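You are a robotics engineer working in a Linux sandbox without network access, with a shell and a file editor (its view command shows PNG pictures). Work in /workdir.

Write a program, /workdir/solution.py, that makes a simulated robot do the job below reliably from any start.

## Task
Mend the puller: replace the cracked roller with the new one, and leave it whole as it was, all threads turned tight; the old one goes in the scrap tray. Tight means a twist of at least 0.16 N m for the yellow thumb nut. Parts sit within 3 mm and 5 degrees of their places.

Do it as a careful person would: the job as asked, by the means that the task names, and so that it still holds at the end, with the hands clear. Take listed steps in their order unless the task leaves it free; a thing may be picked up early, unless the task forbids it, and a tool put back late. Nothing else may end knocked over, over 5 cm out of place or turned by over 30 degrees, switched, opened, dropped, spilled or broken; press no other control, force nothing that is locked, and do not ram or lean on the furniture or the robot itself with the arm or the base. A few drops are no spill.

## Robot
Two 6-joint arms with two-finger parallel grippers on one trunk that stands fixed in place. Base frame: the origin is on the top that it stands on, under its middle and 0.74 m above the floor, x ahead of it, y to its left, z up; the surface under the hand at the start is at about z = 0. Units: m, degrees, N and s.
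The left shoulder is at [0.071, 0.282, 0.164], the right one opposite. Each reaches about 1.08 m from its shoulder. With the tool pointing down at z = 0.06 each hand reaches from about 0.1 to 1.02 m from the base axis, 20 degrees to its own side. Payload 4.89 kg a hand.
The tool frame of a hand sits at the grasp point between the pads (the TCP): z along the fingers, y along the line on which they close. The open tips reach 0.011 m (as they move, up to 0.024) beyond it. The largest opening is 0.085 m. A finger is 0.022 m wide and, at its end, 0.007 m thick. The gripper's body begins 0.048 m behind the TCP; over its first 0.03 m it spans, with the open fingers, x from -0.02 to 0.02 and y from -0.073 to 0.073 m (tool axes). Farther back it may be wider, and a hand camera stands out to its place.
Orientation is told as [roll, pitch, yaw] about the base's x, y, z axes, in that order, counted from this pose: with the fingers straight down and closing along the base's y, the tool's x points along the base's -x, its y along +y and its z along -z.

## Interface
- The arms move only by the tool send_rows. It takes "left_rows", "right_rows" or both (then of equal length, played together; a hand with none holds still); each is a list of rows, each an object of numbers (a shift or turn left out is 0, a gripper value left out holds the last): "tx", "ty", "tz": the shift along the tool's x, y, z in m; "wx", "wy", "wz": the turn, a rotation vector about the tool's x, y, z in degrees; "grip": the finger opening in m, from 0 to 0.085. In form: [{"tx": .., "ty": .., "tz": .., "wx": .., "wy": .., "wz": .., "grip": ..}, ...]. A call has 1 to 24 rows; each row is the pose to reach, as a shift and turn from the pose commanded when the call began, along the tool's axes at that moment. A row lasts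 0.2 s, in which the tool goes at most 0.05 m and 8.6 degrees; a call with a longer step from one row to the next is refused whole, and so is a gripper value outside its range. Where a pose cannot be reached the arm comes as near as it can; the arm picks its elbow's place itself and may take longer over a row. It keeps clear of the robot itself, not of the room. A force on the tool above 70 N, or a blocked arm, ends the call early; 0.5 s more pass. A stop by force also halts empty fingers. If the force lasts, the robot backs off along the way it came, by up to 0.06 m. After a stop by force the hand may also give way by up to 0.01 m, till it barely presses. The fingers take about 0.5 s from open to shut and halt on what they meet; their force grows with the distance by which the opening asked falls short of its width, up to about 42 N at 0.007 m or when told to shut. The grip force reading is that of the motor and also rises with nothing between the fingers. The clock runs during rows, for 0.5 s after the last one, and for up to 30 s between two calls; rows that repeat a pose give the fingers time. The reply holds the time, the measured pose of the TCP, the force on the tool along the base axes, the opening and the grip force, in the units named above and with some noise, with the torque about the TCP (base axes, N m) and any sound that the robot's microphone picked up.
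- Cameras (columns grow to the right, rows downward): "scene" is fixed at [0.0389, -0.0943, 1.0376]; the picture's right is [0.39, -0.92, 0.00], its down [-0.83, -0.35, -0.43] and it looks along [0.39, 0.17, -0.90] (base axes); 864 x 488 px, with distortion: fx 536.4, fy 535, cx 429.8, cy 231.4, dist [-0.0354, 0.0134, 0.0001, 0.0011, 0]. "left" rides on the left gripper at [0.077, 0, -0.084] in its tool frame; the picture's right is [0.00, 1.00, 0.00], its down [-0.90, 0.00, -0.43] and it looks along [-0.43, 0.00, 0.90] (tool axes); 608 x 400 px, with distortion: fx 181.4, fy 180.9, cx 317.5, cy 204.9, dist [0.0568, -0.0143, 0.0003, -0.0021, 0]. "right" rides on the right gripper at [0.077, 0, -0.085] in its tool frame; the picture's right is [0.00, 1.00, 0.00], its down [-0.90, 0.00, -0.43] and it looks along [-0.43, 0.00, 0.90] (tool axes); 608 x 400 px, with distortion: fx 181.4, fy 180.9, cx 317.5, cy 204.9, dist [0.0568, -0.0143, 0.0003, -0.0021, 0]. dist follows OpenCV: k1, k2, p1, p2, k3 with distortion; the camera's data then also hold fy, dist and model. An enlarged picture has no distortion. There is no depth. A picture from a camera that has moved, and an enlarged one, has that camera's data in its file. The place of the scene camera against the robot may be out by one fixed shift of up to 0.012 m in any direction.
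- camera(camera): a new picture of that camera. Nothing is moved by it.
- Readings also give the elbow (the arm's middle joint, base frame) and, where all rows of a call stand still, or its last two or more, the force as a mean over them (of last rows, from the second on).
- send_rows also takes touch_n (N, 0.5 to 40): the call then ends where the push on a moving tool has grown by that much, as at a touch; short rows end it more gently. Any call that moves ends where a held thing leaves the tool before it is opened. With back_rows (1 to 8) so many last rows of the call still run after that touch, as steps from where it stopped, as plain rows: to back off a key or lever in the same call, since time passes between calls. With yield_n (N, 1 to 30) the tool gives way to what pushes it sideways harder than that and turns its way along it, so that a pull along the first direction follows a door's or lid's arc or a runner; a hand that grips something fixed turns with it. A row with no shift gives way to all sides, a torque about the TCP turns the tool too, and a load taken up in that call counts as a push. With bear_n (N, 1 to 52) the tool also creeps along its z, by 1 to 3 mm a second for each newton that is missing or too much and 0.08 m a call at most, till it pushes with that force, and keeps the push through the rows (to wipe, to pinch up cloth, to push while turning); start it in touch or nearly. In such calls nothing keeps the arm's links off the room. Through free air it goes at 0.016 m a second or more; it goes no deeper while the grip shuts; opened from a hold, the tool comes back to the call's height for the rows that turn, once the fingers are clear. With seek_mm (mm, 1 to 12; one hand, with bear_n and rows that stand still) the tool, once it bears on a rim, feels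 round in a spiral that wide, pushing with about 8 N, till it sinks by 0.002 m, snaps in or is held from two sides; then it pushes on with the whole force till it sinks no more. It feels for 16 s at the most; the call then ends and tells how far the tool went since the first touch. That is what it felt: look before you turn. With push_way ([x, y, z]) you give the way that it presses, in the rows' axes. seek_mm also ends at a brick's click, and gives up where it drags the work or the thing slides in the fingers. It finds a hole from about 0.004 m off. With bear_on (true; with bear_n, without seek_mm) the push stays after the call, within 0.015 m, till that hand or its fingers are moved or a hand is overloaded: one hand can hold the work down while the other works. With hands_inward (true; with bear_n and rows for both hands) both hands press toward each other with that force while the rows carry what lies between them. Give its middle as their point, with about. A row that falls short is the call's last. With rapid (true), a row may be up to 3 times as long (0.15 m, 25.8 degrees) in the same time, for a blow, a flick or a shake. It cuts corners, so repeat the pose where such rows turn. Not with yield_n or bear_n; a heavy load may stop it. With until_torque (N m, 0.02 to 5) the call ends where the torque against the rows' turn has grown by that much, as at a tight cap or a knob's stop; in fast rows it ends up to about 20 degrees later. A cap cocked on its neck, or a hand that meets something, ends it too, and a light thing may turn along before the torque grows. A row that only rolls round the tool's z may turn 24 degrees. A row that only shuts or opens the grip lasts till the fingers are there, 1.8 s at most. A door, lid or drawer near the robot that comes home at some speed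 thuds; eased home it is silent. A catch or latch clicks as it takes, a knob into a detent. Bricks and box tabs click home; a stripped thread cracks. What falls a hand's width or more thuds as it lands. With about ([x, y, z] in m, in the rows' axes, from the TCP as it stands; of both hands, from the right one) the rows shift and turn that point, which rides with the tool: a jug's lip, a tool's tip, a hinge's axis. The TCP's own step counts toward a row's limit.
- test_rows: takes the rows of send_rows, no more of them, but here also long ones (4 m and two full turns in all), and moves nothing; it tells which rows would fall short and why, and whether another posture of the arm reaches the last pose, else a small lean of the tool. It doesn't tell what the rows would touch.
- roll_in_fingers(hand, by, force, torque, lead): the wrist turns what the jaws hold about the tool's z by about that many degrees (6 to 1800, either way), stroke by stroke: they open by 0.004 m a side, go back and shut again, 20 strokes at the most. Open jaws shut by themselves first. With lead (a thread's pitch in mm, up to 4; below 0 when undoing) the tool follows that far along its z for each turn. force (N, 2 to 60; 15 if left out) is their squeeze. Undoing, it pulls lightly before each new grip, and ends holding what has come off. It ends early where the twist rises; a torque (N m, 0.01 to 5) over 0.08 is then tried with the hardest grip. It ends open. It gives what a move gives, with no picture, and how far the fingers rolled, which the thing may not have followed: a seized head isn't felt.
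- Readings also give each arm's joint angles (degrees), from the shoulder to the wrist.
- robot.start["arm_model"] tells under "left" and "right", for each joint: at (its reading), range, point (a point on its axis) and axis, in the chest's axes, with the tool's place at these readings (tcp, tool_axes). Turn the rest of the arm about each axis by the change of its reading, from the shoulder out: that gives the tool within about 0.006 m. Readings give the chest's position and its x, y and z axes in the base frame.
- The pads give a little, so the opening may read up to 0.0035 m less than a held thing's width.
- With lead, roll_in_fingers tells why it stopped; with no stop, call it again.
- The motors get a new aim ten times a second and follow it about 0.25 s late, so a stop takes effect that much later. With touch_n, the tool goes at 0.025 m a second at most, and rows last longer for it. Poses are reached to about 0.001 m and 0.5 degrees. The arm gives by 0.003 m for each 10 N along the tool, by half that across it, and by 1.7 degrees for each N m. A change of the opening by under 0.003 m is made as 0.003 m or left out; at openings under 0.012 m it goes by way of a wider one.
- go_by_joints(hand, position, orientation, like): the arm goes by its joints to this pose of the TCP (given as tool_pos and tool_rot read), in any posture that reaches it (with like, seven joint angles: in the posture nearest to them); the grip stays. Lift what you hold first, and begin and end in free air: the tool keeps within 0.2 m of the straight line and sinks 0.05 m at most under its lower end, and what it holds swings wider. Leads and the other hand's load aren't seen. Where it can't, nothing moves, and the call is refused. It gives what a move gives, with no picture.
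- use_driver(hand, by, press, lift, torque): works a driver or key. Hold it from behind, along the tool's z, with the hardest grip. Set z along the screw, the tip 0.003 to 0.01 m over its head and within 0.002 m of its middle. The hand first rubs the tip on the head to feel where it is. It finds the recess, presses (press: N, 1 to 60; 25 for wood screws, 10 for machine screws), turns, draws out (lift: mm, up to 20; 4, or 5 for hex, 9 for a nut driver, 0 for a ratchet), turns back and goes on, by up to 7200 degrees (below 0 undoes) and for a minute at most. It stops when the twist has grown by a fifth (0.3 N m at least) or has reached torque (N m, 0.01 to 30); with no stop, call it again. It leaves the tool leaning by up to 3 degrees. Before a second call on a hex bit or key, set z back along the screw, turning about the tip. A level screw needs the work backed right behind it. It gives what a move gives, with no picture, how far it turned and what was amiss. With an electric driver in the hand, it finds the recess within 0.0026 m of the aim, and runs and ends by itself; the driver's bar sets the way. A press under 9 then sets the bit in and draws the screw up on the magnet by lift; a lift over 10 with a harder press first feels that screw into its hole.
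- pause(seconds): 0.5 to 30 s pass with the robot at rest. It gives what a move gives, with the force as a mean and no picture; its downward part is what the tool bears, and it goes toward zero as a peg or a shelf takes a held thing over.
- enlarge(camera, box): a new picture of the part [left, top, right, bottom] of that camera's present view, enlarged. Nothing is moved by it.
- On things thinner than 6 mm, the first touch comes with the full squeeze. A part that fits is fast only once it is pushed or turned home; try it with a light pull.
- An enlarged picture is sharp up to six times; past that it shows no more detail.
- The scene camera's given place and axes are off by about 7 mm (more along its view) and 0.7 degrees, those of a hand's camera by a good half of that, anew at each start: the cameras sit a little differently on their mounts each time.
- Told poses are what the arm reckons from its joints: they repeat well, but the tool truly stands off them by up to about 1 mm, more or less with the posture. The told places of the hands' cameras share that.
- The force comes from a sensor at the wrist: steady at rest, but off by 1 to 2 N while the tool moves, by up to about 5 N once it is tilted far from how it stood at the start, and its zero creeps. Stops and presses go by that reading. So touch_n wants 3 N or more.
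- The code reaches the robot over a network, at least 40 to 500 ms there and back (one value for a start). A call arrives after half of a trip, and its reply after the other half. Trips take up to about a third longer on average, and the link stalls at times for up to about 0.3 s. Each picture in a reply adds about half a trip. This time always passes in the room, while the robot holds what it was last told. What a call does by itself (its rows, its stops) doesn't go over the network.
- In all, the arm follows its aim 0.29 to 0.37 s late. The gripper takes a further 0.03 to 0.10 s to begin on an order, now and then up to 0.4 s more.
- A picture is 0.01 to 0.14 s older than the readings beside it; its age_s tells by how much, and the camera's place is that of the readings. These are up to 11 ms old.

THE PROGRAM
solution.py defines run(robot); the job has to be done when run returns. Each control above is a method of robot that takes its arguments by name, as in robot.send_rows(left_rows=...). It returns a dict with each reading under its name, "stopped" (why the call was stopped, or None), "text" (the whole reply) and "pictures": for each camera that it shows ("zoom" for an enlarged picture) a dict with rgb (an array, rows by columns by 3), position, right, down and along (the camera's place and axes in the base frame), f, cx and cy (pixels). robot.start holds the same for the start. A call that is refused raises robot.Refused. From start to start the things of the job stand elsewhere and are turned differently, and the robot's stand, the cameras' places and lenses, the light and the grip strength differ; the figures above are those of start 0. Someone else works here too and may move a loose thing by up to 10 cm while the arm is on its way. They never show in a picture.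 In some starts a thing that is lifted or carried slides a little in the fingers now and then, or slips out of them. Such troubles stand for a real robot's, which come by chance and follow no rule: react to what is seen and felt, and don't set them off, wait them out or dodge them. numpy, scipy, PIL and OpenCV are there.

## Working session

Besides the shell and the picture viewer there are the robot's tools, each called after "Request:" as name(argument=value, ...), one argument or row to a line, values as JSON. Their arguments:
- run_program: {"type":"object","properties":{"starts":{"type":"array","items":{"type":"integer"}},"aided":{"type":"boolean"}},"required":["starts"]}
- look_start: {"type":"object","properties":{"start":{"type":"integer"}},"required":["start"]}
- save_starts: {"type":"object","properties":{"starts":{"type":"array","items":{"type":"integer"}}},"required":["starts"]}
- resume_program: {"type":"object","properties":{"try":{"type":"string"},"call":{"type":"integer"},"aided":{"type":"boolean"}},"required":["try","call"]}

Start 0 reads:
time: 0.0
left_tool_pos: [0.6493, 0.3336, 0.3176]
left_tool_rot: [0.0, 0.0, 0.0]
left_force: [0.1, 0.1, 0.0]
left_torque: [-0.02, 0.02, 0.0]
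left_opening: 0.0853
left_gripper_force: 0.1
left_joint angles: [-4.7, 12.1, 0.0, 80.9, 93.0, 90.0, -4.6]
left_elbow: [0.1491, 0.42, 0.5797]
right_tool_pos: [0.5253, -0.1978, 0.3516]
right_tool_rot: [0.0, 0.0, 0.0]
right_force: [-0.2, -0.1, 0.1]
right_torque: [0.03, -0.02, 0.01]
right_opening: 0.0853
right_gripper_force: 0.1
right_joint angles: [10.5, 0.8, 0.0, 88.5, 89.4, 90.0, 10.5]
right_elbow: [0.0641, -0.412, 0.589]
chest position: [-0.0, 0.0002, 0.1642]
chest axes: [[1.0, 0.0, 0.0], [0.0, 1.0, 0.0], [0.0, 0.0, 1.0]]
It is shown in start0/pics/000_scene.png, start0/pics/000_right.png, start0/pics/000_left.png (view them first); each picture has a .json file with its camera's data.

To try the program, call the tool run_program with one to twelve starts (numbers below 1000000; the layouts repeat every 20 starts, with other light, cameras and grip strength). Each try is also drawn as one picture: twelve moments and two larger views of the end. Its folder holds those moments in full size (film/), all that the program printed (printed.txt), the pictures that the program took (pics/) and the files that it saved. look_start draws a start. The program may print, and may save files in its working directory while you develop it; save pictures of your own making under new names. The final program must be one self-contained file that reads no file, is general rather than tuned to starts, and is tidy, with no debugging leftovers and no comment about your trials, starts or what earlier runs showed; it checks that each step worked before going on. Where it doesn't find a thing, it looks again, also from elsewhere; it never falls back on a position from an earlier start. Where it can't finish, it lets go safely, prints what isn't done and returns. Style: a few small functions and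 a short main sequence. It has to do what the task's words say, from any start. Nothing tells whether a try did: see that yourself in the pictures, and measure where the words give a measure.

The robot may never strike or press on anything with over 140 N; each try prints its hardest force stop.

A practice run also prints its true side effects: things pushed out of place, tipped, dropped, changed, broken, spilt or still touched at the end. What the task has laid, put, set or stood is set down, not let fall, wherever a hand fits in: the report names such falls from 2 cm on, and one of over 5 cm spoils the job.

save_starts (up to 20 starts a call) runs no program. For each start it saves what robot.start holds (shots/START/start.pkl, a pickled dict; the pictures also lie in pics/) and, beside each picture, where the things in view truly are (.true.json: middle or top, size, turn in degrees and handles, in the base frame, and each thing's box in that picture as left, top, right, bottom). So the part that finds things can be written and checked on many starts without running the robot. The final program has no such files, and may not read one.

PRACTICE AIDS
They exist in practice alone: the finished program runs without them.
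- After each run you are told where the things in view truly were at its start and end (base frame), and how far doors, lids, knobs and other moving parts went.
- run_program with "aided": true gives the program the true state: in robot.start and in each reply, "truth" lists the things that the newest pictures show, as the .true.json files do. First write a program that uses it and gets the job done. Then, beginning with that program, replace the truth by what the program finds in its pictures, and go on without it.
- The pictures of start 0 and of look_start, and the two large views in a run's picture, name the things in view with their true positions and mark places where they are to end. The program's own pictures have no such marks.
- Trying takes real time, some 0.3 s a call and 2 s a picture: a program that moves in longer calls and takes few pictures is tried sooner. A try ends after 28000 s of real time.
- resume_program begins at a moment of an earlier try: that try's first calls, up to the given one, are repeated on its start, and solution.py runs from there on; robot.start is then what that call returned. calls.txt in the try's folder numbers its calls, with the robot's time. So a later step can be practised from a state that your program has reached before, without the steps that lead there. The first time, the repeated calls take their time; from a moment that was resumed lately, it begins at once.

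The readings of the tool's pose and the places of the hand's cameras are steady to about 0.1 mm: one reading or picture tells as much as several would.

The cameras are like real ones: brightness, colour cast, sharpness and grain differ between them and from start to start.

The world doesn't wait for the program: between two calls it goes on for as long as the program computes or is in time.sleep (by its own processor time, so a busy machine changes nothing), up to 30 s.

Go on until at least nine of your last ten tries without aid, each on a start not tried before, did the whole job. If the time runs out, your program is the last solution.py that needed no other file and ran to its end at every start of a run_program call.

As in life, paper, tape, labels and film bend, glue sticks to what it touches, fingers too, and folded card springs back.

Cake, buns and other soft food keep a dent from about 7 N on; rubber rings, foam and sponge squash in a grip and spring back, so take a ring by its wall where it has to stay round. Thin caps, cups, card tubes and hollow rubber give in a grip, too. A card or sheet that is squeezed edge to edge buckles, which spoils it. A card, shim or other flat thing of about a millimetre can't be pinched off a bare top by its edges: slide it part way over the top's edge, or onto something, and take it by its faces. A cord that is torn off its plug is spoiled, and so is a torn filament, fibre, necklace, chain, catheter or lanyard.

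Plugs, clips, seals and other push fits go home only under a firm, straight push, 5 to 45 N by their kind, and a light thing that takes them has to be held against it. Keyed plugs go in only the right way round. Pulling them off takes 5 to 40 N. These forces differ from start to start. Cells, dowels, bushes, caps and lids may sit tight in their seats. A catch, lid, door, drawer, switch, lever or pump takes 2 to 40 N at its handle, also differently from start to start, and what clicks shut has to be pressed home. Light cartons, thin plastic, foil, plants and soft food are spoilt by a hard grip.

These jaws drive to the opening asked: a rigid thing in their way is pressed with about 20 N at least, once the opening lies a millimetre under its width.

```bash
cd /workdir; ls -laR . | head -50; cat start0/pics/*.json; nproc; free -g; python3 -V; python3 -c "import cv2, scipy, numpy; print(cv2.__version__, scipy.__version__, numpy.__version__)"
```

```text
.:
total 16
drwxr-xr-x  4 agent agent 4096 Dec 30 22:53 .
drwxr-xr-x 22 root  root  4096 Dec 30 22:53 ..
drwxr-xr-x  2 agent agent 4096 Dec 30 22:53 pics
drwxr-xr-x  3 agent agent 4096 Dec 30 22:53 start0

./pics:
total 8
drwxr-xr-x 2 agent agent 4096 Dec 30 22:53 .
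drwxr-xr-x 4 agent agent 4096 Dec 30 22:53 ..

./start0:
total 12
drwxr-xr-x 3 agent agent 4096 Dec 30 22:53 .
drwxr-xr-x 4 agent agent 4096 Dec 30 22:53 ..
drwxr-xr-x 2 agent agent 4096 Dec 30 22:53 pics

./start0/pics:
total 1104
drwxr-xr-x 2 agent agent   4096 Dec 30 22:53 .
drwxr-xr-x 3 agent agent   4096 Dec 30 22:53 ..
-rw-r--r-- 1 agent agent    272 Jan  1  1970 000_left.json
-rw-r--r-- 1 agent agent 336701 Jan  1  1970 000_left.png
-rw-r--r-- 1 agent agent    273 Jan  1  1970 000_right.json
-rw-r--r-- 1 agent agent 284335 Jan  1  1970 000_right.png
-rw-r--r-- 1 agent agent    277 Jan  1  1970 000_scene.json
-rw-r--r-- 1 agent agent 479382 Jan  1  1970 000_scene.png
{"position": [0.573, 0.3337, 0.4027], "right": [-0.0009, 1.0, 0.0006], "down": [0.9024, 0.0005, 0.4309], "along": [0.4309, 0.001, -0.9024], "f": 181.4, "cx": 317.5, "cy": 204.9, "fy": 180.9, "dist": [0.0568, -0.0143, 0.0003, -0.0021, 0], "model": "radial", "age_s": 0.077}{"position": [0.4485, -0.1973, 0.4367], "right": [-0.0, 1.0, 0.0013], "down": [0.9024, -0.0006, 0.4309], "along": [0.4309, 0.0012, -0.9024], "f": 181.4, "cx": 317.5, "cy": 204.9, "fy": 180.9, "dist": [0.0568, -0.0143, 0.0003, -0.0021, 0], "model": "radial", "age_s": 0.088}{"position": [0.0389, -0.0943, 1.0376], "right": [0.3891, -0.9212, 0.0], "down": [-0.8329, -0.3518, -0.4273], "along": [0.3936, 0.1662, -0.9041], "f": 536.4, "cx": 429.8, "cy": 231.4, "fy": 535.0, "dist": [-0.0354, 0.0134, 0.0001, 0.0011, 0], "model": "radial", "age_s": 0.069}2
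               total        used        free      shared  buff/cache   available
Mem:               3           0           3           0           0           3
Swap:              0           0           0
Python 3.13.15
4.12.0 1.16.1 2.3.5
```

View /workdir/start0/pics/000_scene.png

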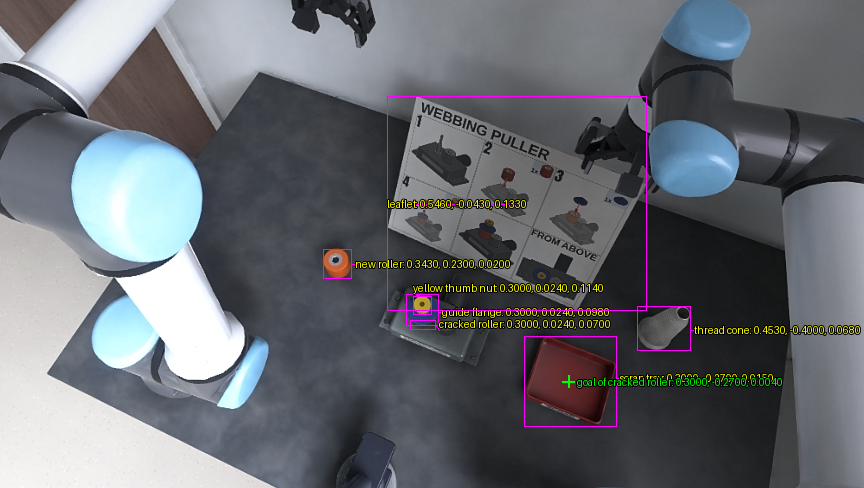

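View /workdir/start0/pics/000_right.png

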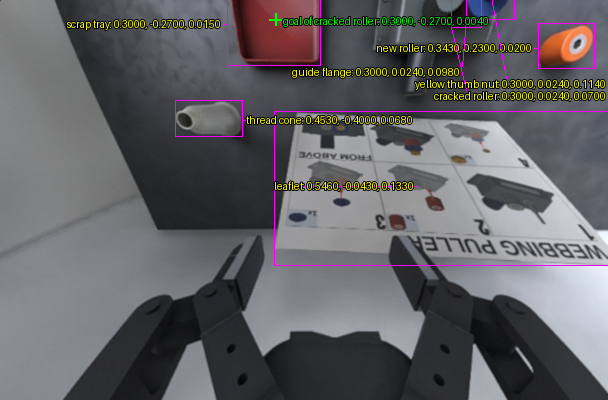

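View /workdir/start0/pics/000_left.png

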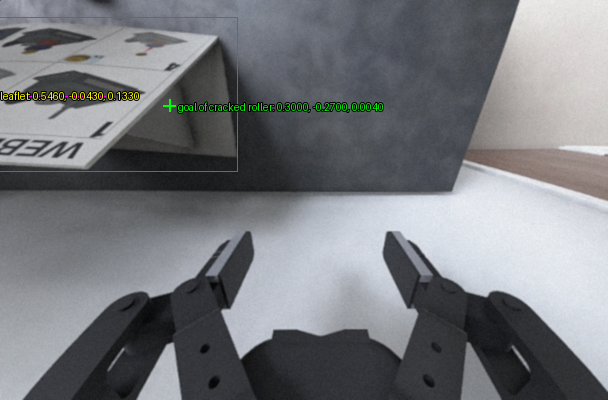

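Request:
save_starts(
  starts=[0,1,2,3,4,5,6,7,8,9,10,11,12,13,14,15,16,17,18,19],
)

```text
shots/0: start.pkl, pics/000_scene.true.json, pics/000_right.true.json, pics/000_left.true.json
shots/1: start.pkl, pics/000_scene.true.json, pics/000_right.true.json, pics/000_left.true.json
shots/2: start.pkl, pics/000_scene.true.json, pics/000_right.true.json, pics/000_left.true.json
shots/3: start.pkl, pics/000_scene.true.json, pics/000_right.true.json, pics/000_left.true.json
shots/4: start.pkl, pics/000_scene.true.json, pics/000_right.true.json, pics/000_left.true.json
shots/5: start.pkl, pics/000_scene.true.json, pics/000_right.true.json, pics/000_left.true.json
start 6: the simulator could not run this start; take another
shots/7: start.pkl, pics/000_scene.true.json, pics/000_right.true.json, pics/000_left.true.json
shots/8: start.pkl, pics/000_scene.true.json, pics/000_right.true.json, pics/000_left.true.json
shots/9: start.pkl, pics/000_scene.true.json, pics/000_right.true.json, pics/000_left.true.json
shots/10: start.pkl, pics/000_scene.true.json, pics/000_right.true.json, pics/000_left.true.json
shots/11: start.pkl, pics/000_scene.true.json, pics/000_right.true.json, pics/000_left.true.json
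shots/12: start.pkl, pics/000_scene.true.json, pics/000_right.true.json, pics/000_left.true.json
shots/13: start.pkl, pics/000_scene.true.json, pics/000_right.true.json, pics/000_left.true.json
shots/14: start.pkl, pics/000_scene.true.json, pics/000_right.true.json, pics/000_left.true.json
shots/15: start.pkl, pics/000_scene.true.json, pics/000_right.true.json, pics/000_left.true.json
shots/16: start.pkl, pics/000_scene.true.json, pics/000_right.true.json, pics/000_left.true.json
shots/17: start.pkl, pics/000_scene.true.json, pics/000_right.true.json, pics/000_left.true.json
shots/18: start.pkl, pics/000_scene.true.json, pics/000_right.true.json, pics/000_left.true.json
shots/19: start.pkl, pics/000_scene.true.json, pics/000_right.true.json, pics/000_left.true.json
```

```bash
cd /workdir; ls -R shots/0; cat shots/0/pics/000_scene.true.json; echo; python3 -c "
import pickle
s=pickle.load(open('shots/0/start.pkl','rb'))
for k,v in s.items():
    if k=='pictures':
        for c,p in v.items():
            print(c,{a:(b if a!='rgb' else b.shape) for a,b in p.items()})
    else: print(k,repr(v))
"
```

```text
shots/0:
pics
start.pkl

shots/0/pics:
000_left.json
000_left.png
000_left.true.json
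000_right.json
000_right.png
000_right.true.json
000_scene.json
000_scene.png
000_scene.true.json
{"time_s": 0.0, "things": [{"name": "new roller", "centre": [0.343, 0.23, 0.02], "size": [0.05, 0.05, 0.04], "yaw": 41.0, "tilt": 0, "foot_top_z": [0.0, 0.04], "box": [323, 249, 351, 278]}, {"name": "guide flange", "centre": [0.3, 0.024, 0.098], "size": [0.058, 0.058, 0.016], "yaw": -90.0, "tilt": 0, "foot_top_z": [0.09, 0.106], "box": [406, 294, 438, 325]}, {"name": "yellow thumb nut", "centre": [0.3, 0.024, 0.114], "size": [0.03, 0.03, 0.016], "yaw": -90.0, "tilt": 0, "foot_top_z": [0.106, 0.122], "box": [413, 296, 431, 314]}, {"name": "cracked roller", "centre": [0.3, 0.024, 0.07], "size": [0.05, 0.05, 0.04], "yaw": -90.0, "tilt": 0, "foot_top_z": [0.05, 0.09], "box": [410, 320, 435, 329]}, {"name": "scrap tray", "top": [0.3, -0.27, 0.004], "size": [0.11, 0.11], "yaw": 90.0}, {"name": "leaflet", "centre": [0.546, -0.043, 0.133], "size": [0.42, 0.193, 0.265], "yaw": -93.0, "tilt": 0, "foot_top_z": [0.0, 0.265], "box": [387, 96, 646, 310]}, {"name": "thread cone", "centre": [0.453, -0.4, 0.068], "size": [0.066, 0.066, 0.135], "yaw": 3.0, "tilt": 0, "foot_top_z": [0.0, 0.135], "box": [637, 306, 690, 350]}, {"name": "scrap tray", "centre": [0.3, -0.27, 0.015], "size": [0.14, 0.12, 0.03], "yaw": -90.0, "tilt": 0, "foot_top_z": [0.0, 0.03], "box": [524, 336, 616, 426]}]}
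stopped None
text 'time: 0.0\nleft_tool_pos: [0.6493, 0.3336, 0.3176]\nleft_tool_rot: [0.0, 0.0, 0.0]\nleft_force: [0.1, 0.1, 0.0]\nleft_torque: [-0.02, 0.02, 0.0]\nleft_opening: 0.0853\nleft_gripper_force: 0.1\nleft_joint angles: [-4.7, 12.1, 0.0, 80.9, 93.0, 90.0, -4.6]\nleft_elbow: [0.1491, 0.42, 0.5797]\nright_tool_pos: [0.5253, -0.1978, 0.3516]\nright_tool_rot: [0.0, 0.0, 0.0]\nright_force: [-0.2, -0.1, 0.1]\nright_torque: [0.03, -0.02, 0.01]\nright_opening: 0.0853\nright_gripper_force: 0.1\nright_joint angles: [10.5, 0.8, 0.0, 88.5, 89.4, 90.0, 10.5]\nright_elbow: [0.0641, -0.412, 0.589]\nchest position: [-0.0, 0.0002, 0.1642]\nchest axes: [[1.0, 0.0, 0.0], [0.0, 1.0, 0.0], [0.0, 0.0, 1.0]]'
time 0.0
left_tool_pos [0.6493, 0.3336, 0.3176]
left_tool_rot [0.0, 0.0, 0.0]
left_force [0.1, 0.1, 0.0]
left_torque [-0.02, 0.02, 0.0]
left_opening 0.0853
left_gripper_force 0.1
left_joint angles [-4.7, 12.1, 0.0, 80.9, 93.0, 90.0, -4.6]
left_elbow [0.1491, 0.42, 0.5797]
right_tool_pos [0.5253, -0.1978, 0.3516]
right_tool_rot [0.0, 0.0, 0.0]
right_force [-0.2, -0.1, 0.1]
right_torque [0.03, -0.02, 0.01]
right_opening 0.0853
right_gripper_force 0.1
right_joint angles [10.5, 0.8, 0.0, 88.5, 89.4, 90.0, 10.5]
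right_elbow [0.0641, -0.412, 0.589]
chest position [-0.0, 0.0002, 0.1642]
chest axes [[1.0, 0.0, 0.0], [0.0, 1.0, 0.0], [0.0, 0.0, 1.0]]
scene {'position': array([ 0.0389, -0.0943,  1.0376]), 'right': array([ 0.3891, -0.9212,  0.    ]), 'down': array([-0.8329, -0.3518, -0.4273]), 'along': array([ 0.3936,  0.1662, -0.9041]), 'f': 536.4, 'cx': 429.8, 'cy': 231.4, 'fy': 535.0, 'dist': array([-0.0354,  0.0134,  0.0001,  0.0011,  0.    ]), 'model': 'radial', 'age_s': 0.069, 'rgb': (488, 864, 3)}
right {'position': array([ 0.4485, -0.1973,  0.4367]), 'right': array([-0.    ,  1.    ,  0.0013]), 'down': array([ 9.024e-01, -6.000e-04,  4.309e-01]), 'along': array([ 0.4309,  0.0012, -0.9024]), 'f': 181.4, 'cx': 317.5, 'cy': 204.9, 'fy': 180.9, 'dist': array([ 0.0568, -0.0143,  0.0003, -0.0021,  0.    ]), 'model': 'radial', 'age_s': 0.088, 'rgb': (400, 608, 3)}
left {'position': array([0.573 , 0.3337, 0.4027]), 'right': array([-9.e-04,  1.e+00,  6.e-04]), 'down': array([9.024e-01, 5.000e-04, 4.309e-01]), 'along': array([ 0.4309,  0.001 , -0.9024]), 'f': 181.4, 'cx': 317.5, 'cy': 204.9, 'fy': 180.9, 'dist': array([ 0.0568, -0.0143,  0.0003, -0.0021,  0.    ]), 'model': 'radial', 'age_s': 0.077, 'rgb': (400, 608, 3)}
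arm_model {'left': {'at': [-4.67, 12.06, 0.01, 80.87, 92.95, 89.99, -4.62], 'range': [[-170.0, 170.0], [-95.0, 112.0], [0.0, 0.0], [2.0, 164.0], [-66.0, 273.0], [-170.0, 170.0], [-175.0, 175.0]], 'point': [[0.06, 0.42, 0.0], [0.0712, 0.2825, 0.0], [0.0712, 0.2825, 0.0], [0.1491, 0.4202, 0.4157], [0.5393, 0.4521, 0.3956], [0.5496, 0.3255, 0.3956], [0.6493, 0.3336, 0.2957]], 'axis': [[0.0, 0.0, -1.0], [-0.0813, 0.9967, 0.0], [0.0, 0.0, 0.0], [-0.0813, 0.9967, 0.0], [0.0813, -0.9967, 0.0], [0.9967, 0.0813, 0.0004], [-0.0004, 0.0002, 1.0]], 'slides': [False, False, False, False, False, False, False], 'tcp': [0.6494, 0.3336, 0.1536], 'tool_axes': [[-1.0, -0.0008, -0.0004], [-0.0008, 1.0, -0.0002], [0.0004, -0.0002, -1.0]]}, 'right': {'at': [10.47, 0.78, 0.0, 88.54, 89.35, 89.98, 10.48], 'range': [[-170.0, 170.0], [-95.0, 112.0], [0.0, 0.0], [2.0, 164.0], [-66.0, 273.0], [-170.0, 170.0], [-175.0, 175.0]], 'point': [[0.06, -0.42, 0.0], [0.0349, -0.2843, 0.0], [0.0349, -0.2843, 0.0], [0.0644, -0.4121, 0.425], [0.4499, -0.3408, 0.4296], [0.4268, -0.216, 0.4296], [0.5252, -0.1977, 0.3297]], 'axis': [[0.0, 0.0, 1.0], [-0.1817, 0.9834, 0.0], [0.0, 0.0, 0.0], [-0.1817, 0.9834, 0.0], [0.1817, -0.9834, 0.0], [-0.9834, -0.1817, -0.0005], [0.0004, 0.0004, -1.0]], 'slides': [False, False, False, False, False, False, False], 'tcp': [0.5253, -0.1977, 0.1876], 'tool_axes': [[-1.0, 0.0001, -0.0004], [0.0001, 1.0, 0.0004], [0.0004, 0.0004, -1.0]]}}
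```

```bash
cd /workdir; python3 -c "
import json,glob
for i in range(20):
    try: d=json.load(open(f'shots/{i}/pics/000_scene.true.json'))
    except Exception as e: print(i,'none'); continue
    print('---',i)
    ts = d if isinstance(d,list) else d.get('things',d)
    for t in ts: print('  ',{k:v for k,v in t.items() if k!='box'})
"
```

```text
--- 0
   {'name': 'new roller', 'centre': [0.343, 0.23, 0.02], 'size': [0.05, 0.05, 0.04], 'yaw': 41.0, 'tilt': 0, 'foot_top_z': [0.0, 0.04]}
   {'name': 'guide flange', 'centre': [0.3, 0.024, 0.098], 'size': [0.058, 0.058, 0.016], 'yaw': -90.0, 'tilt': 0, 'foot_top_z': [0.09, 0.106]}
   {'name': 'yellow thumb nut', 'centre': [0.3, 0.024, 0.114], 'size': [0.03, 0.03, 0.016], 'yaw': -90.0, 'tilt': 0, 'foot_top_z': [0.106, 0.122]}
   {'name': 'cracked roller', 'centre': [0.3, 0.024, 0.07], 'size': [0.05, 0.05, 0.04], 'yaw': -90.0, 'tilt': 0, 'foot_top_z': [0.05, 0.09]}
   {'name': 'scrap tray', 'top': [0.3, -0.27, 0.004], 'size': [0.11, 0.11], 'yaw': 90.0}
   {'name': 'leaflet', 'centre': [0.546, -0.043, 0.133], 'size': [0.42, 0.193, 0.265], 'yaw': -93.0, 'tilt': 0, 'foot_top_z': [0.0, 0.265]}
   {'name': 'thread cone', 'centre': [0.453, -0.4, 0.068], 'size': [0.066, 0.066, 0.135], 'yaw': 3.0, 'tilt': 0, 'foot_top_z': [0.0, 0.135]}
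   {'name': 'scrap tray', 'centre': [0.3, -0.27, 0.015], 'size': [0.14, 0.12, 0.03], 'yaw': -90.0, 'tilt': 0, 'foot_top_z': [0.0, 0.03]}
--- 1
   {'name': 'new roller', 'centre': [0.373, 0.108, 0.02], 'size': [0.05, 0.05, 0.04], 'yaw': 21.0, 'tilt': 0, 'foot_top_z': [0.0, 0.04]}
   {'name': 'guide flange', 'centre': [0.25, 0.074, 0.098], 'size': [0.058, 0.058, 0.016], 'yaw': -90.0, 'tilt': 0, 'foot_top_z': [0.09, 0.106]}
   {'name': 'yellow thumb nut', 'centre': [0.25, 0.074, 0.114], 'size': [0.03, 0.03, 0.016], 'yaw': -90.0, 'tilt': 0, 'foot_top_z': [0.106, 0.122]}
   {'name': 'cracked roller', 'centre': [0.25, 0.074, 0.07], 'size': [0.05, 0.05, 0.04], 'yaw': -90.0, 'tilt': 0, 'foot_top_z': [0.05, 0.09]}
   {'name': 'scrap tray', 'top': [0.25, -0.22, 0.004], 'size': [0.11, 0.11], 'yaw': 90.0}
   {'name': 'leaflet', 'centre': [0.54, -0.061, 0.133], 'size': [0.42, 0.193, 0.265], 'yaw': -89.0, 'tilt': 0, 'foot_top_z': [0.0, 0.265]}
   {'name': 'thread cone', 'centre': [0.403, -0.35, 0.068], 'size': [0.066, 0.066, 0.135], 'yaw': 3.0, 'tilt': 0, 'foot_top_z': [0.0, 0.135]}
   {'name': 'scrap tray', 'centre': [0.25, -0.22, 0.015], 'size': [0.14, 0.12, 0.03], 'yaw': -90.0, 'tilt': 0, 'foot_top_z': [0.0, 0.03]}
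--- 2
   {'name': 'new roller', 'centre': [0.18, 0.127, 0.02], 'size': [0.05, 0.05, 0.04], 'yaw': 170.0, 'tilt': 0, 'foot_top_z': [0.0, 0.04]}
   {'name': 'guide flange', 'centre': [0.3, 0.024, 0.098], 'size': [0.058, 0.058, 0.016], 'yaw': -90.0, 'tilt': 0, 'foot_top_z': [0.09, 0.106]}
   {'name': 'yellow thumb nut', 'centre': [0.3, 0.024, 0.114], 'size': [0.03, 0.03, 0.016], 'yaw': -90.0, 'tilt': 0, 'foot_top_z': [0.106, 0.122]}
   {'name': 'cracked roller', 'centre': [0.3, 0.024, 0.07], 'size': [0.05, 0.05, 0.04], 'yaw': -90.0, 'tilt': 0, 'foot_top_z': [0.05, 0.09]}
   {'name': 'scrap tray', 'top': [0.3, -0.27, 0.004], 'size': [0.11, 0.11], 'yaw': 90.0}
   {'name': 'leaflet', 'centre': [0.546, 0.105, 0.133], 'size': [0.42, 0.193, 0.265], 'yaw': -80.0, 'tilt': 0, 'foot_top_z': [0.0, 0.265]}
   {'name': 'thread cone', 'centre': [0.453, -0.4, 0.068], 'size': [0.066, 0.066, 0.135], 'yaw': 3.0, 'tilt': 0, 'foot_top_z': [0.0, 0.135]}
   {'name': 'scrap tray', 'centre': [0.3, -0.27, 0.015], 'size': [0.14, 0.12, 0.03], 'yaw': -90.0, 'tilt': 0, 'foot_top_z': [0.0, 0.03]}
--- 3
   {'name': 'new roller', 'centre': [0.215, 0.143, 0.02], 'size': [0.05, 0.05, 0.04], 'yaw': -180.0, 'tilt': 0, 'foot_top_z': [0.0, 0.04]}
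   {'name': 'guide flange', 'centre': [0.25, -0.026, 0.098], 'size': [0.058, 0.058, 0.016], 'yaw': -90.0, 'tilt': 0, 'foot_top_z': [0.09, 0.106]}
   {'name': 'yellow thumb nut', 'centre': [0.25, -0.026, 0.114], 'size': [0.03, 0.03, 0.016], 'yaw': -90.0, 'tilt': 0, 'foot_top_z': [0.106, 0.122]}
   {'name': 'cracked roller', 'centre': [0.25, -0.026, 0.07], 'size': [0.05, 0.05, 0.04], 'yaw': -90.0, 'tilt': 0, 'foot_top_z': [0.05, 0.09]}
   {'name': 'scrap tray', 'top': [0.25, -0.32, 0.004], 'size': [0.11, 0.11], 'yaw': 90.0}
   {'name': 'leaflet', 'centre': [0.571, 0.042, 0.133], 'size': [0.42, 0.193, 0.265], 'yaw': -91.0, 'tilt': 0, 'foot_top_z': [0.0, 0.265]}
   {'name': 'thread cone', 'centre': [0.403, -0.45, 0.068], 'size': [0.066, 0.066, 0.135], 'yaw': 3.0, 'tilt': 0, 'foot_top_z': [0.0, 0.135]}
--- 4
   {'name': 'new roller', 'centre': [0.244, 0.246, 0.02], 'size': [0.05, 0.05, 0.04], 'yaw': 52.0, 'tilt': 0, 'foot_top_z': [0.0, 0.04]}
   {'name': 'guide flange', 'centre': [0.3, 0.074, 0.098], 'size': [0.058, 0.058, 0.016], 'yaw': -90.0, 'tilt': 0, 'foot_top_z': [0.09, 0.106]}
   {'name': 'yellow thumb nut', 'centre': [0.3, 0.074, 0.114], 'size': [0.03, 0.03, 0.016], 'yaw': -90.0, 'tilt': 0, 'foot_top_z': [0.106, 0.122]}
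   {'name': 'cracked roller', 'centre': [0.3, 0.074, 0.07], 'size': [0.05, 0.05, 0.04], 'yaw': -90.0, 'tilt': 0, 'foot_top_z': [0.05, 0.09]}
   {'name': 'scrap tray', 'top': [0.3, -0.22, 0.004], 'size': [0.11, 0.11], 'yaw': 90.0}
   {'name': 'leaflet', 'centre': [0.564, -0.008, 0.133], 'size': [0.42, 0.193, 0.265], 'yaw': -106.0, 'tilt': 0, 'foot_top_z': [0.0, 0.265]}
   {'name': 'thread cone', 'centre': [0.453, -0.35, 0.068], 'size': [0.066, 0.066, 0.135], 'yaw': 3.0, 'tilt': 0, 'foot_top_z': [0.0, 0.135]}
   {'name': 'scrap tray', 'centre': [0.3, -0.22, 0.015], 'size': [0.14, 0.12, 0.03], 'yaw': -90.0, 'tilt': 0, 'foot_top_z': [0.0, 0.03]}
--- 5
   {'name': 'new roller', 'centre': [0.138, 0.084, 0.02], 'size': [0.05, 0.05, 0.04], 'yaw': -60.0, 'tilt': 0, 'foot_top_z': [0.0, 0.04]}
   {'name': 'guide flange', 'centre': [0.25, 0.074, 0.098], 'size': [0.058, 0.058, 0.016], 'yaw': -90.0, 'tilt': 0, 'foot_top_z': [0.09, 0.106]}
   {'name': 'yellow thumb nut', 'centre': [0.25, 0.074, 0.114], 'size': [0.03, 0.03, 0.016], 'yaw': -90.0, 'tilt': 0, 'foot_top_z': [0.106, 0.122]}
   {'name': 'cracked roller', 'centre': [0.25, 0.074, 0.07], 'size': [0.05, 0.05, 0.04], 'yaw': -90.0, 'tilt': 0, 'foot_top_z': [0.05, 0.09]}
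   {'name': 'scrap tray', 'top': [0.25, -0.22, 0.004], 'size': [0.11, 0.11], 'yaw': 90.0}
   {'name': 'thread cone', 'centre': [0.403, -0.35, 0.068], 'size': [0.066, 0.066, 0.135], 'yaw': 3.0, 'tilt': 0, 'foot_top_z': [0.0, 0.135]}
   {'name': 'leaflet', 'centre': [0.504, 0.08, 0.133], 'size': [0.42, 0.193, 0.265], 'yaw': -94.0, 'tilt': 0, 'foot_top_z': [0.0, 0.265]}
6 none
--- 7
   {'name': 'new roller', 'centre': [0.333, 0.173, 0.02], 'size': [0.05, 0.05, 0.04], 'yaw': -170.0, 'tilt': 0, 'foot_top_z': [0.0, 0.04]}
   {'name': 'guide flange', 'centre': [0.25, 0.074, 0.098], 'size': [0.058, 0.058, 0.016], 'yaw': -90.0, 'tilt': 0, 'foot_top_z': [0.09, 0.106]}
   {'name': 'yellow thumb nut', 'centre': [0.25, 0.074, 0.114], 'size': [0.03, 0.03, 0.016], 'yaw': -90.0, 'tilt': 0, 'foot_top_z': [0.106, 0.122]}
   {'name': 'cracked roller', 'centre': [0.25, 0.074, 0.07], 'size': [0.05, 0.05, 0.04], 'yaw': -90.0, 'tilt': 0, 'foot_top_z': [0.05, 0.09]}
   {'name': 'scrap tray', 'top': [0.25, -0.22, 0.004], 'size': [0.11, 0.11], 'yaw': 90.0}
   {'name': 'leaflet', 'centre': [0.494, 0.081, 0.133], 'size': [0.42, 0.193, 0.265], 'yaw': -85.0, 'tilt': 0, 'foot_top_z': [0.0, 0.265]}
   {'name': 'thread cone', 'centre': [0.403, -0.35, 0.068], 'size': [0.066, 0.066, 0.135], 'yaw': 3.0, 'tilt': 0, 'foot_top_z': [0.0, 0.135]}
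   {'name': 'scrap tray', 'centre': [0.25, -0.22, 0.015], 'size': [0.14, 0.12, 0.03], 'yaw': -90.0, 'tilt': 0, 'foot_top_z': [0.0, 0.03]}
--- 8
   {'name': 'new roller', 'centre': [0.387, 0.253, 0.02], 'size': [0.05, 0.05, 0.04], 'yaw': 10.0, 'tilt': 0, 'foot_top_z': [0.0, 0.04]}
   {'name': 'guide flange', 'centre': [0.3, 0.124, 0.098], 'size': [0.058, 0.058, 0.016], 'yaw': -90.0, 'tilt': 0, 'foot_top_z': [0.09, 0.106]}
   {'name': 'yellow thumb nut', 'centre': [0.3, 0.124, 0.114], 'size': [0.03, 0.03, 0.016], 'yaw': -90.0, 'tilt': 0, 'foot_top_z': [0.106, 0.122]}
   {'name': 'cracked roller', 'centre': [0.3, 0.124, 0.07], 'size': [0.05, 0.05, 0.04], 'yaw': -90.0, 'tilt': 0, 'foot_top_z': [0.05, 0.09]}
   {'name': 'scrap tray', 'top': [0.3, -0.17, 0.004], 'size': [0.11, 0.11], 'yaw': 90.0}
   {'name': 'leaflet', 'centre': [0.547, 0.197, 0.133], 'size': [0.42, 0.193, 0.265], 'yaw': -94.0, 'tilt': 0, 'foot_top_z': [0.0, 0.265]}
   {'name': 'thread cone', 'centre': [0.453, -0.3, 0.068], 'size': [0.066, 0.066, 0.135], 'yaw': 3.0, 'tilt': 0, 'foot_top_z': [0.0, 0.135]}
   {'name': 'scrap tray', 'centre': [0.3, -0.17, 0.015], 'size': [0.14, 0.12, 0.03], 'yaw': -90.0, 'tilt': 0, 'foot_top_z': [0.0, 0.03]}
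--- 9
   {'name': 'new roller', 'centre': [0.18, 0.023, 0.02], 'size': [0.05, 0.05, 0.04], 'yaw': 49.0, 'tilt': 0, 'foot_top_z': [0.0, 0.04]}
   {'name': 'guide flange', 'centre': [0.3, 0.074, 0.098], 'size': [0.058, 0.058, 0.016], 'yaw': -90.0, 'tilt': 0, 'foot_top_z': [0.09, 0.106]}
   {'name': 'yellow thumb nut', 'centre': [0.3, 0.074, 0.114], 'size': [0.03, 0.03, 0.016], 'yaw': -90.0, 'tilt': 0, 'foot_top_z': [0.106, 0.122]}
   {'name': 'cracked roller', 'centre': [0.3, 0.074, 0.07], 'size': [0.05, 0.05, 0.04], 'yaw': -90.0, 'tilt': 0, 'foot_top_z': [0.05, 0.09]}
   {'name': 'scrap tray', 'top': [0.3, -0.22, 0.004], 'size': [0.11, 0.11], 'yaw': 90.0}
   {'name': 'thread cone', 'centre': [0.453, -0.35, 0.068], 'size': [0.066, 0.066, 0.135], 'yaw': 3.0, 'tilt': 0, 'foot_top_z': [0.0, 0.135]}
   {'name': 'leaflet', 'centre': [0.516, 0.104, 0.133], 'size': [0.42, 0.193, 0.265], 'yaw': -95.0, 'tilt': 0, 'foot_top_z': [0.0, 0.265]}
   {'name': 'scrap tray', 'centre': [0.3, -0.22, 0.015], 'size': [0.14, 0.12, 0.03], 'yaw': -90.0, 'tilt': 0, 'foot_top_z': [0.0, 0.03]}
--- 10
   {'name': 'new roller', 'centre': [0.213, 0.344, 0.02], 'size': [0.05, 0.05, 0.04], 'yaw': 154.0, 'tilt': 0, 'foot_top_z': [0.0, 0.04]}
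   {'name': 'guide flange', 'centre': [0.3, 0.074, 0.098], 'size': [0.058, 0.058, 0.016], 'yaw': -90.0, 'tilt': 0, 'foot_top_z': [0.09, 0.106]}
   {'name': 'yellow thumb nut', 'centre': [0.3, 0.074, 0.114], 'size': [0.03, 0.03, 0.016], 'yaw': -90.0, 'tilt': 0, 'foot_top_z': [0.106, 0.122]}
   {'name': 'cracked roller', 'centre': [0.3, 0.074, 0.07], 'size': [0.05, 0.05, 0.04], 'yaw': -90.0, 'tilt': 0, 'foot_top_z': [0.05, 0.09]}
   {'name': 'scrap tray', 'top': [0.3, -0.22, 0.004], 'size': [0.11, 0.11], 'yaw': 90.0}
   {'name': 'leaflet', 'centre': [0.545, -0.027, 0.133], 'size': [0.42, 0.193, 0.265], 'yaw': -77.0, 'tilt': 0, 'foot_top_z': [0.0, 0.265]}
   {'name': 'thread cone', 'centre': [0.453, -0.35, 0.068], 'size': [0.066, 0.066, 0.135], 'yaw': 3.0, 'tilt': 0, 'foot_top_z': [0.0, 0.135]}
--- 11
   {'name': 'new roller', 'centre': [0.05, 0.21, 0.02], 'size': [0.05, 0.05, 0.04], 'yaw': -44.0, 'tilt': 0, 'foot_top_z': [0.0, 0.04]}
   {'name': 'guide flange', 'centre': [0.2, -0.026, 0.098], 'size': [0.058, 0.058, 0.016], 'yaw': -90.0, 'tilt': 0, 'foot_top_z': [0.09, 0.106]}
   {'name': 'yellow thumb nut', 'centre': [0.2, -0.026, 0.114], 'size': [0.03, 0.03, 0.016], 'yaw': -90.0, 'tilt': 0, 'foot_top_z': [0.106, 0.122]}
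   {'name': 'cracked roller', 'centre': [0.2, -0.026, 0.07], 'size': [0.05, 0.05, 0.04], 'yaw': -90.0, 'tilt': 0, 'foot_top_z': [0.05, 0.09]}
   {'name': 'scrap tray', 'top': [0.2, -0.32, 0.004], 'size': [0.11, 0.11], 'yaw': 90.0}
   {'name': 'leaflet', 'centre': [0.496, -0.183, 0.133], 'size': [0.42, 0.193, 0.265], 'yaw': -90.0, 'tilt': 0, 'foot_top_z': [0.0, 0.265]}
   {'name': 'thread cone', 'centre': [0.353, -0.45, 0.068], 'size': [0.066, 0.066, 0.135], 'yaw': 3.0, 'tilt': 0, 'foot_top_z': [0.0, 0.135]}
--- 12
   {'name': 'new roller', 'centre': [0.356, 0.154, 0.02], 'size': [0.05, 0.05, 0.04], 'yaw': 98.0, 'tilt': 0, 'foot_top_z': [0.0, 0.04]}
   {'name': 'guide flange', 'centre': [0.25, 0.124, 0.098], 'size': [0.058, 0.058, 0.016], 'yaw': -90.0, 'tilt': 0, 'foot_top_z': [0.09, 0.106]}
   {'name': 'yellow thumb nut', 'centre': [0.25, 0.124, 0.114], 'size': [0.03, 0.03, 0.016], 'yaw': -90.0, 'tilt': 0, 'foot_top_z': [0.106, 0.122]}
   {'name': 'cracked roller', 'centre': [0.25, 0.124, 0.07], 'size': [0.05, 0.05, 0.04], 'yaw': -90.0, 'tilt': 0, 'foot_top_z': [0.05, 0.09]}
   {'name': 'scrap tray', 'top': [0.25, -0.17, 0.004], 'size': [0.11, 0.11], 'yaw': 90.0}
   {'name': 'leaflet', 'centre': [0.55, 0.163, 0.133], 'size': [0.42, 0.193, 0.265], 'yaw': -94.0, 'tilt': 0, 'foot_top_z': [0.0, 0.265]}
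   {'name': 'thread cone', 'centre': [0.403, -0.3, 0.068], 'size': [0.066, 0.066, 0.135], 'yaw': 3.0, 'tilt': 0, 'foot_top_z': [0.0, 0.135]}
   {'name': 'scrap tray', 'centre': [0.25, -0.17, 0.015], 'size': [0.14, 0.12, 0.03], 'yaw': -90.0, 'tilt': 0, 'foot_top_z': [0.0, 0.03]}
--- 13
   {'name': 'new roller', 'centre': [0.214, 0.107, 0.02], 'size': [0.05, 0.05, 0.04], 'yaw': 37.0, 'tilt': 0, 'foot_top_z': [0.0, 0.04]}
   {'name': 'guide flange', 'centre': [0.3, 0.124, 0.098], 'size': [0.058, 0.058, 0.016], 'yaw': -90.0, 'tilt': 0, 'foot_top_z': [0.09, 0.106]}
   {'name': 'yellow thumb nut', 'centre': [0.3, 0.124, 0.114], 'size': [0.03, 0.03, 0.016], 'yaw': -90.0, 'tilt': 0, 'foot_top_z': [0.106, 0.122]}
   {'name': 'cracked roller', 'centre': [0.3, 0.124, 0.07], 'size': [0.05, 0.05, 0.04], 'yaw': -90.0, 'tilt': 0, 'foot_top_z': [0.05, 0.09]}
   {'name': 'scrap tray', 'top': [0.3, -0.17, 0.004], 'size': [0.11, 0.11], 'yaw': 90.0}
   {'name': 'leaflet', 'centre': [0.551, 0.053, 0.133], 'size': [0.42, 0.193, 0.265], 'yaw': -85.0, 'tilt': 0, 'foot_top_z': [0.0, 0.265]}
   {'name': 'thread cone', 'centre': [0.453, -0.3, 0.068], 'size': [0.066, 0.066, 0.135], 'yaw': 3.0, 'tilt': 0, 'foot_top_z': [0.0, 0.135]}
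   {'name': 'scrap tray', 'centre': [0.3, -0.17, 0.015], 'size': [0.14, 0.12, 0.03], 'yaw': -90.0, 'tilt': 0, 'foot_top_z': [0.0, 0.03]}
--- 14
   {'name': 'new roller', 'centre': [0.307, 0.069, 0.02], 'size': [0.05, 0.05, 0.04], 'yaw': 44.0, 'tilt': 0, 'foot_top_z': [0.0, 0.04]}
   {'name': 'guide flange', 'centre': [0.2, 0.024, 0.098], 'size': [0.058, 0.058, 0.016], 'yaw': -90.0, 'tilt': 0, 'foot_top_z': [0.09, 0.106]}
   {'name': 'yellow thumb nut', 'centre': [0.2, 0.024, 0.114], 'size': [0.03, 0.03, 0.016], 'yaw': -90.0, 'tilt': 0, 'foot_top_z': [0.106, 0.122]}
   {'name': 'cracked roller', 'centre': [0.2, 0.024, 0.07], 'size': [0.05, 0.05, 0.04], 'yaw': -90.0, 'tilt': 0, 'foot_top_z': [0.05, 0.09]}
   {'name': 'scrap tray', 'top': [0.2, -0.27, 0.004], 'size': [0.11, 0.11], 'yaw': 90.0}
   {'name': 'leaflet', 'centre': [0.503, 0.061, 0.133], 'size': [0.42, 0.193, 0.265], 'yaw': -86.0, 'tilt': 0, 'foot_top_z': [0.0, 0.265]}
   {'name': 'thread cone', 'centre': [0.353, -0.4, 0.068], 'size': [0.066, 0.066, 0.135], 'yaw': 3.0, 'tilt': 0, 'foot_top_z': [0.0, 0.135]}
   {'name': 'scrap tray', 'centre': [0.2, -0.27, 0.015], 'size': [0.14, 0.12, 0.03], 'yaw': -90.0, 'tilt': 0, 'foot_top_z': [0.0, 0.03]}
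--- 15
   {'name': 'new roller', 'centre': [0.334, 0.259, 0.02], 'size': [0.05, 0.05, 0.04], 'yaw': -11.0, 'tilt': 0, 'foot_top_z': [0.0, 0.04]}
   {'name': 'guide flange', 'centre': [0.3, 0.074, 0.098], 'size': [0.058, 0.058, 0.016], 'yaw': -90.0, 'tilt': 0, 'foot_top_z': [0.09, 0.106]}
   {'name': 'yellow thumb nut', 'centre': [0.3, 0.074, 0.114], 'size': [0.03, 0.03, 0.016], 'yaw': -90.0, 'tilt': 0, 'foot_top_z': [0.106, 0.122]}
   {'name': 'cracked roller', 'centre': [0.3, 0.074, 0.07], 'size': [0.05, 0.05, 0.04], 'yaw': -90.0, 'tilt': 0, 'foot_top_z': [0.05, 0.09]}
   {'name': 'scrap tray', 'top': [0.3, -0.22, 0.004], 'size': [0.11, 0.11], 'yaw': 90.0}
   {'name': 'leaflet', 'centre': [0.547, 0.006, 0.133], 'size': [0.42, 0.193, 0.265], 'yaw': -106.0, 'tilt': 0, 'foot_top_z': [0.0, 0.265]}
   {'name': 'thread cone', 'centre': [0.453, -0.35, 0.068], 'size': [0.066, 0.066, 0.135], 'yaw': 3.0, 'tilt': 0, 'foot_top_z': [0.0, 0.135]}
--- 16
   {'name': 'new roller', 'centre': [0.226, 0.198, 0.02], 'size': [0.05, 0.05, 0.04], 'yaw': -98.0, 'tilt': 0, 'foot_top_z': [0.0, 0.04]}
   {'name': 'guide flange', 'centre': [0.3, 0.024, 0.098], 'size': [0.058, 0.058, 0.016], 'yaw': -90.0, 'tilt': 0, 'foot_top_z': [0.09, 0.106]}
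   {'name': 'yellow thumb nut', 'centre': [0.3, 0.024, 0.114], 'size': [0.03, 0.03, 0.016], 'yaw': -90.0, 'tilt': 0, 'foot_top_z': [0.106, 0.122]}
   {'name': 'cracked roller', 'centre': [0.3, 0.024, 0.07], 'size': [0.05, 0.05, 0.04], 'yaw': -90.0, 'tilt': 0, 'foot_top_z': [0.05, 0.09]}
   {'name': 'scrap tray', 'top': [0.3, -0.27, 0.004], 'size': [0.11, 0.11], 'yaw': 90.0}
   {'name': 'leaflet', 'centre': [0.532, 0.093, 0.133], 'size': [0.42, 0.193, 0.265], 'yaw': -91.0, 'tilt': 0, 'foot_top_z': [0.0, 0.265]}
   {'name': 'thread cone', 'centre': [0.453, -0.4, 0.068], 'size': [0.066, 0.066, 0.135], 'yaw': 3.0, 'tilt': 0, 'foot_top_z': [0.0, 0.135]}
   {'name': 'scrap tray', 'centre': [0.3, -0.27, 0.015], 'size': [0.14, 0.12, 0.03], 'yaw': -90.0, 'tilt': 0, 'foot_top_z': [0.0, 0.03]}
--- 17
   {'name': 'new roller', 'centre': [0.104, 0.051, 0.02], 'size': [0.05, 0.05, 0.04], 'yaw': -65.0, 'tilt': 0, 'foot_top_z': [0.0, 0.04]}
   {'name': 'guide flange', 'centre': [0.2, 0.024, 0.098], 'size': [0.058, 0.058, 0.016], 'yaw': -90.0, 'tilt': 0, 'foot_top_z': [0.09, 0.106]}
   {'name': 'yellow thumb nut', 'centre': [0.2, 0.024, 0.114], 'size': [0.03, 0.03, 0.016], 'yaw': -90.0, 'tilt': 0, 'foot_top_z': [0.106, 0.122]}
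   {'name': 'cracked roller', 'centre': [0.2, 0.024, 0.07], 'size': [0.05, 0.05, 0.04], 'yaw': -90.0, 'tilt': 0, 'foot_top_z': [0.05, 0.09]}
   {'name': 'scrap tray', 'top': [0.2, -0.27, 0.004], 'size': [0.11, 0.11], 'yaw': 90.0}
   {'name': 'leaflet', 'centre': [0.462, -0.118, 0.133], 'size': [0.42, 0.193, 0.265], 'yaw': -100.0, 'tilt': 0, 'foot_top_z': [0.0, 0.265]}
   {'name': 'thread cone', 'centre': [0.353, -0.4, 0.068], 'size': [0.066, 0.066, 0.135], 'yaw': 3.0, 'tilt': 0, 'foot_top_z': [0.0, 0.135]}
--- 18
   {'name': 'new roller', 'centre': [0.163, 0.274, 0.02], 'size': [0.05, 0.05, 0.04], 'yaw': 131.0, 'tilt': 0, 'foot_top_z': [0.0, 0.04]}
   {'name': 'guide flange', 'centre': [0.15, 0.124, 0.098], 'size': [0.058, 0.058, 0.016], 'yaw': -90.0, 'tilt': 0, 'foot_top_z': [0.09, 0.106]}
   {'name': 'yellow thumb nut', 'centre': [0.15, 0.124, 0.114], 'size': [0.03, 0.03, 0.016], 'yaw': -90.0, 'tilt': 0, 'foot_top_z': [0.106, 0.122]}
   {'name': 'cracked roller', 'centre': [0.15, 0.124, 0.07], 'size': [0.05, 0.05, 0.04], 'yaw': -90.0, 'tilt': 0, 'foot_top_z': [0.05, 0.09]}
   {'name': 'scrap tray', 'top': [0.15, -0.17, 0.004], 'size': [0.11, 0.11], 'yaw': 90.0}
   {'name': 'leaflet', 'centre': [0.415, -0.008, 0.133], 'size': [0.42, 0.193, 0.265], 'yaw': -93.0, 'tilt': 0, 'foot_top_z': [0.0, 0.265]}
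--- 19
   {'name': 'new roller', 'centre': [0.248, 0.218, 0.02], 'size': [0.05, 0.05, 0.04], 'yaw': 109.0, 'tilt': 0, 'foot_top_z': [0.0, 0.04]}
   {'name': 'guide flange', 'centre': [0.3, -0.026, 0.098], 'size': [0.058, 0.058, 0.016], 'yaw': -90.0, 'tilt': 0, 'foot_top_z': [0.09, 0.106]}
   {'name': 'yellow thumb nut', 'centre': [0.3, -0.026, 0.114], 'size': [0.03, 0.03, 0.016], 'yaw': -90.0, 'tilt': 0, 'foot_top_z': [0.106, 0.122]}
   {'name': 'cracked roller', 'centre': [0.3, -0.026, 0.07], 'size': [0.05, 0.05, 0.04], 'yaw': -90.0, 'tilt': 0, 'foot_top_z': [0.05, 0.09]}
   {'name': 'scrap tray', 'top': [0.3, -0.32, 0.004], 'size': [0.11, 0.11], 'yaw': 90.0}
   {'name': 'leaflet', 'centre': [0.531, -0.039, 0.133], 'size': [0.42, 0.193, 0.265], 'yaw': -96.0, 'tilt': 0, 'foot_top_z': [0.0, 0.265]}
   {'name': 'thread cone', 'centre': [0.453, -0.45, 0.068], 'size': [0.066, 0.066, 0.135], 'yaw': 3.0, 'tilt': 0, 'foot_top_z': [0.0, 0.135]}
   {'name': 'scrap tray', 'centre': [0.3, -0.32, 0.015], 'size': [0.14, 0.12, 0.03], 'yaw': -90.0, 'tilt': 0, 'foot_top_z': [0.0, 0.03]}
```

```bash
cd /workdir; mkdir -p v; cat > mont.py <<'E'
import sys, cv2, numpy as np
def mont(files,out,cols=2,scale=1.0,labels=None):
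    ims=[cv2.imread(f) if isinstance(f,str) else f for f in files]
    ims=[cv2.resize(i,None,fx=scale,fy=scale,interpolation=cv2.INTER_AREA if scale<1 else cv2.INTER_CUBIC) for i in ims]
    h=max(i.shape[0] for i in ims); w=max(i.shape[1] for i in ims)
    rows=(len(ims)+cols-1)//cols
    M=np.zeros((rows*h,cols*w,3),np.uint8)
    for k,i in enumerate(ims):
        r,c=divmod(k,cols); M[r*h:r*h+i.shape[0],c*w:c*w+i.shape[1]]=i
        l=labels[k] if labels else (files[k][-28:] if isinstance(files[k],str) else str(k))
        cv2.putText(M,l,(c*w+4,r*h+14),0,0.45,(0,255,0),1)
    cv2.imwrite(out,M)
if __name__=='__main__':
    mont(sys.argv[4:],sys.argv[1],int(sys.argv[2]),float(sys.argv[3]))
E
python3 mont.py v/a.png 2 1 shots/{1,2,3,4,5,7}/pics/000_scene.png
python3 mont.py v/b.png 2 1 shots/{8,9,10,11,12,13}/pics/000_scene.png
python3 mont.py v/c.png 2 1 shots/{14,15,16,17,18,19}/pics/000_scene.png
```

```text
(no output)
```

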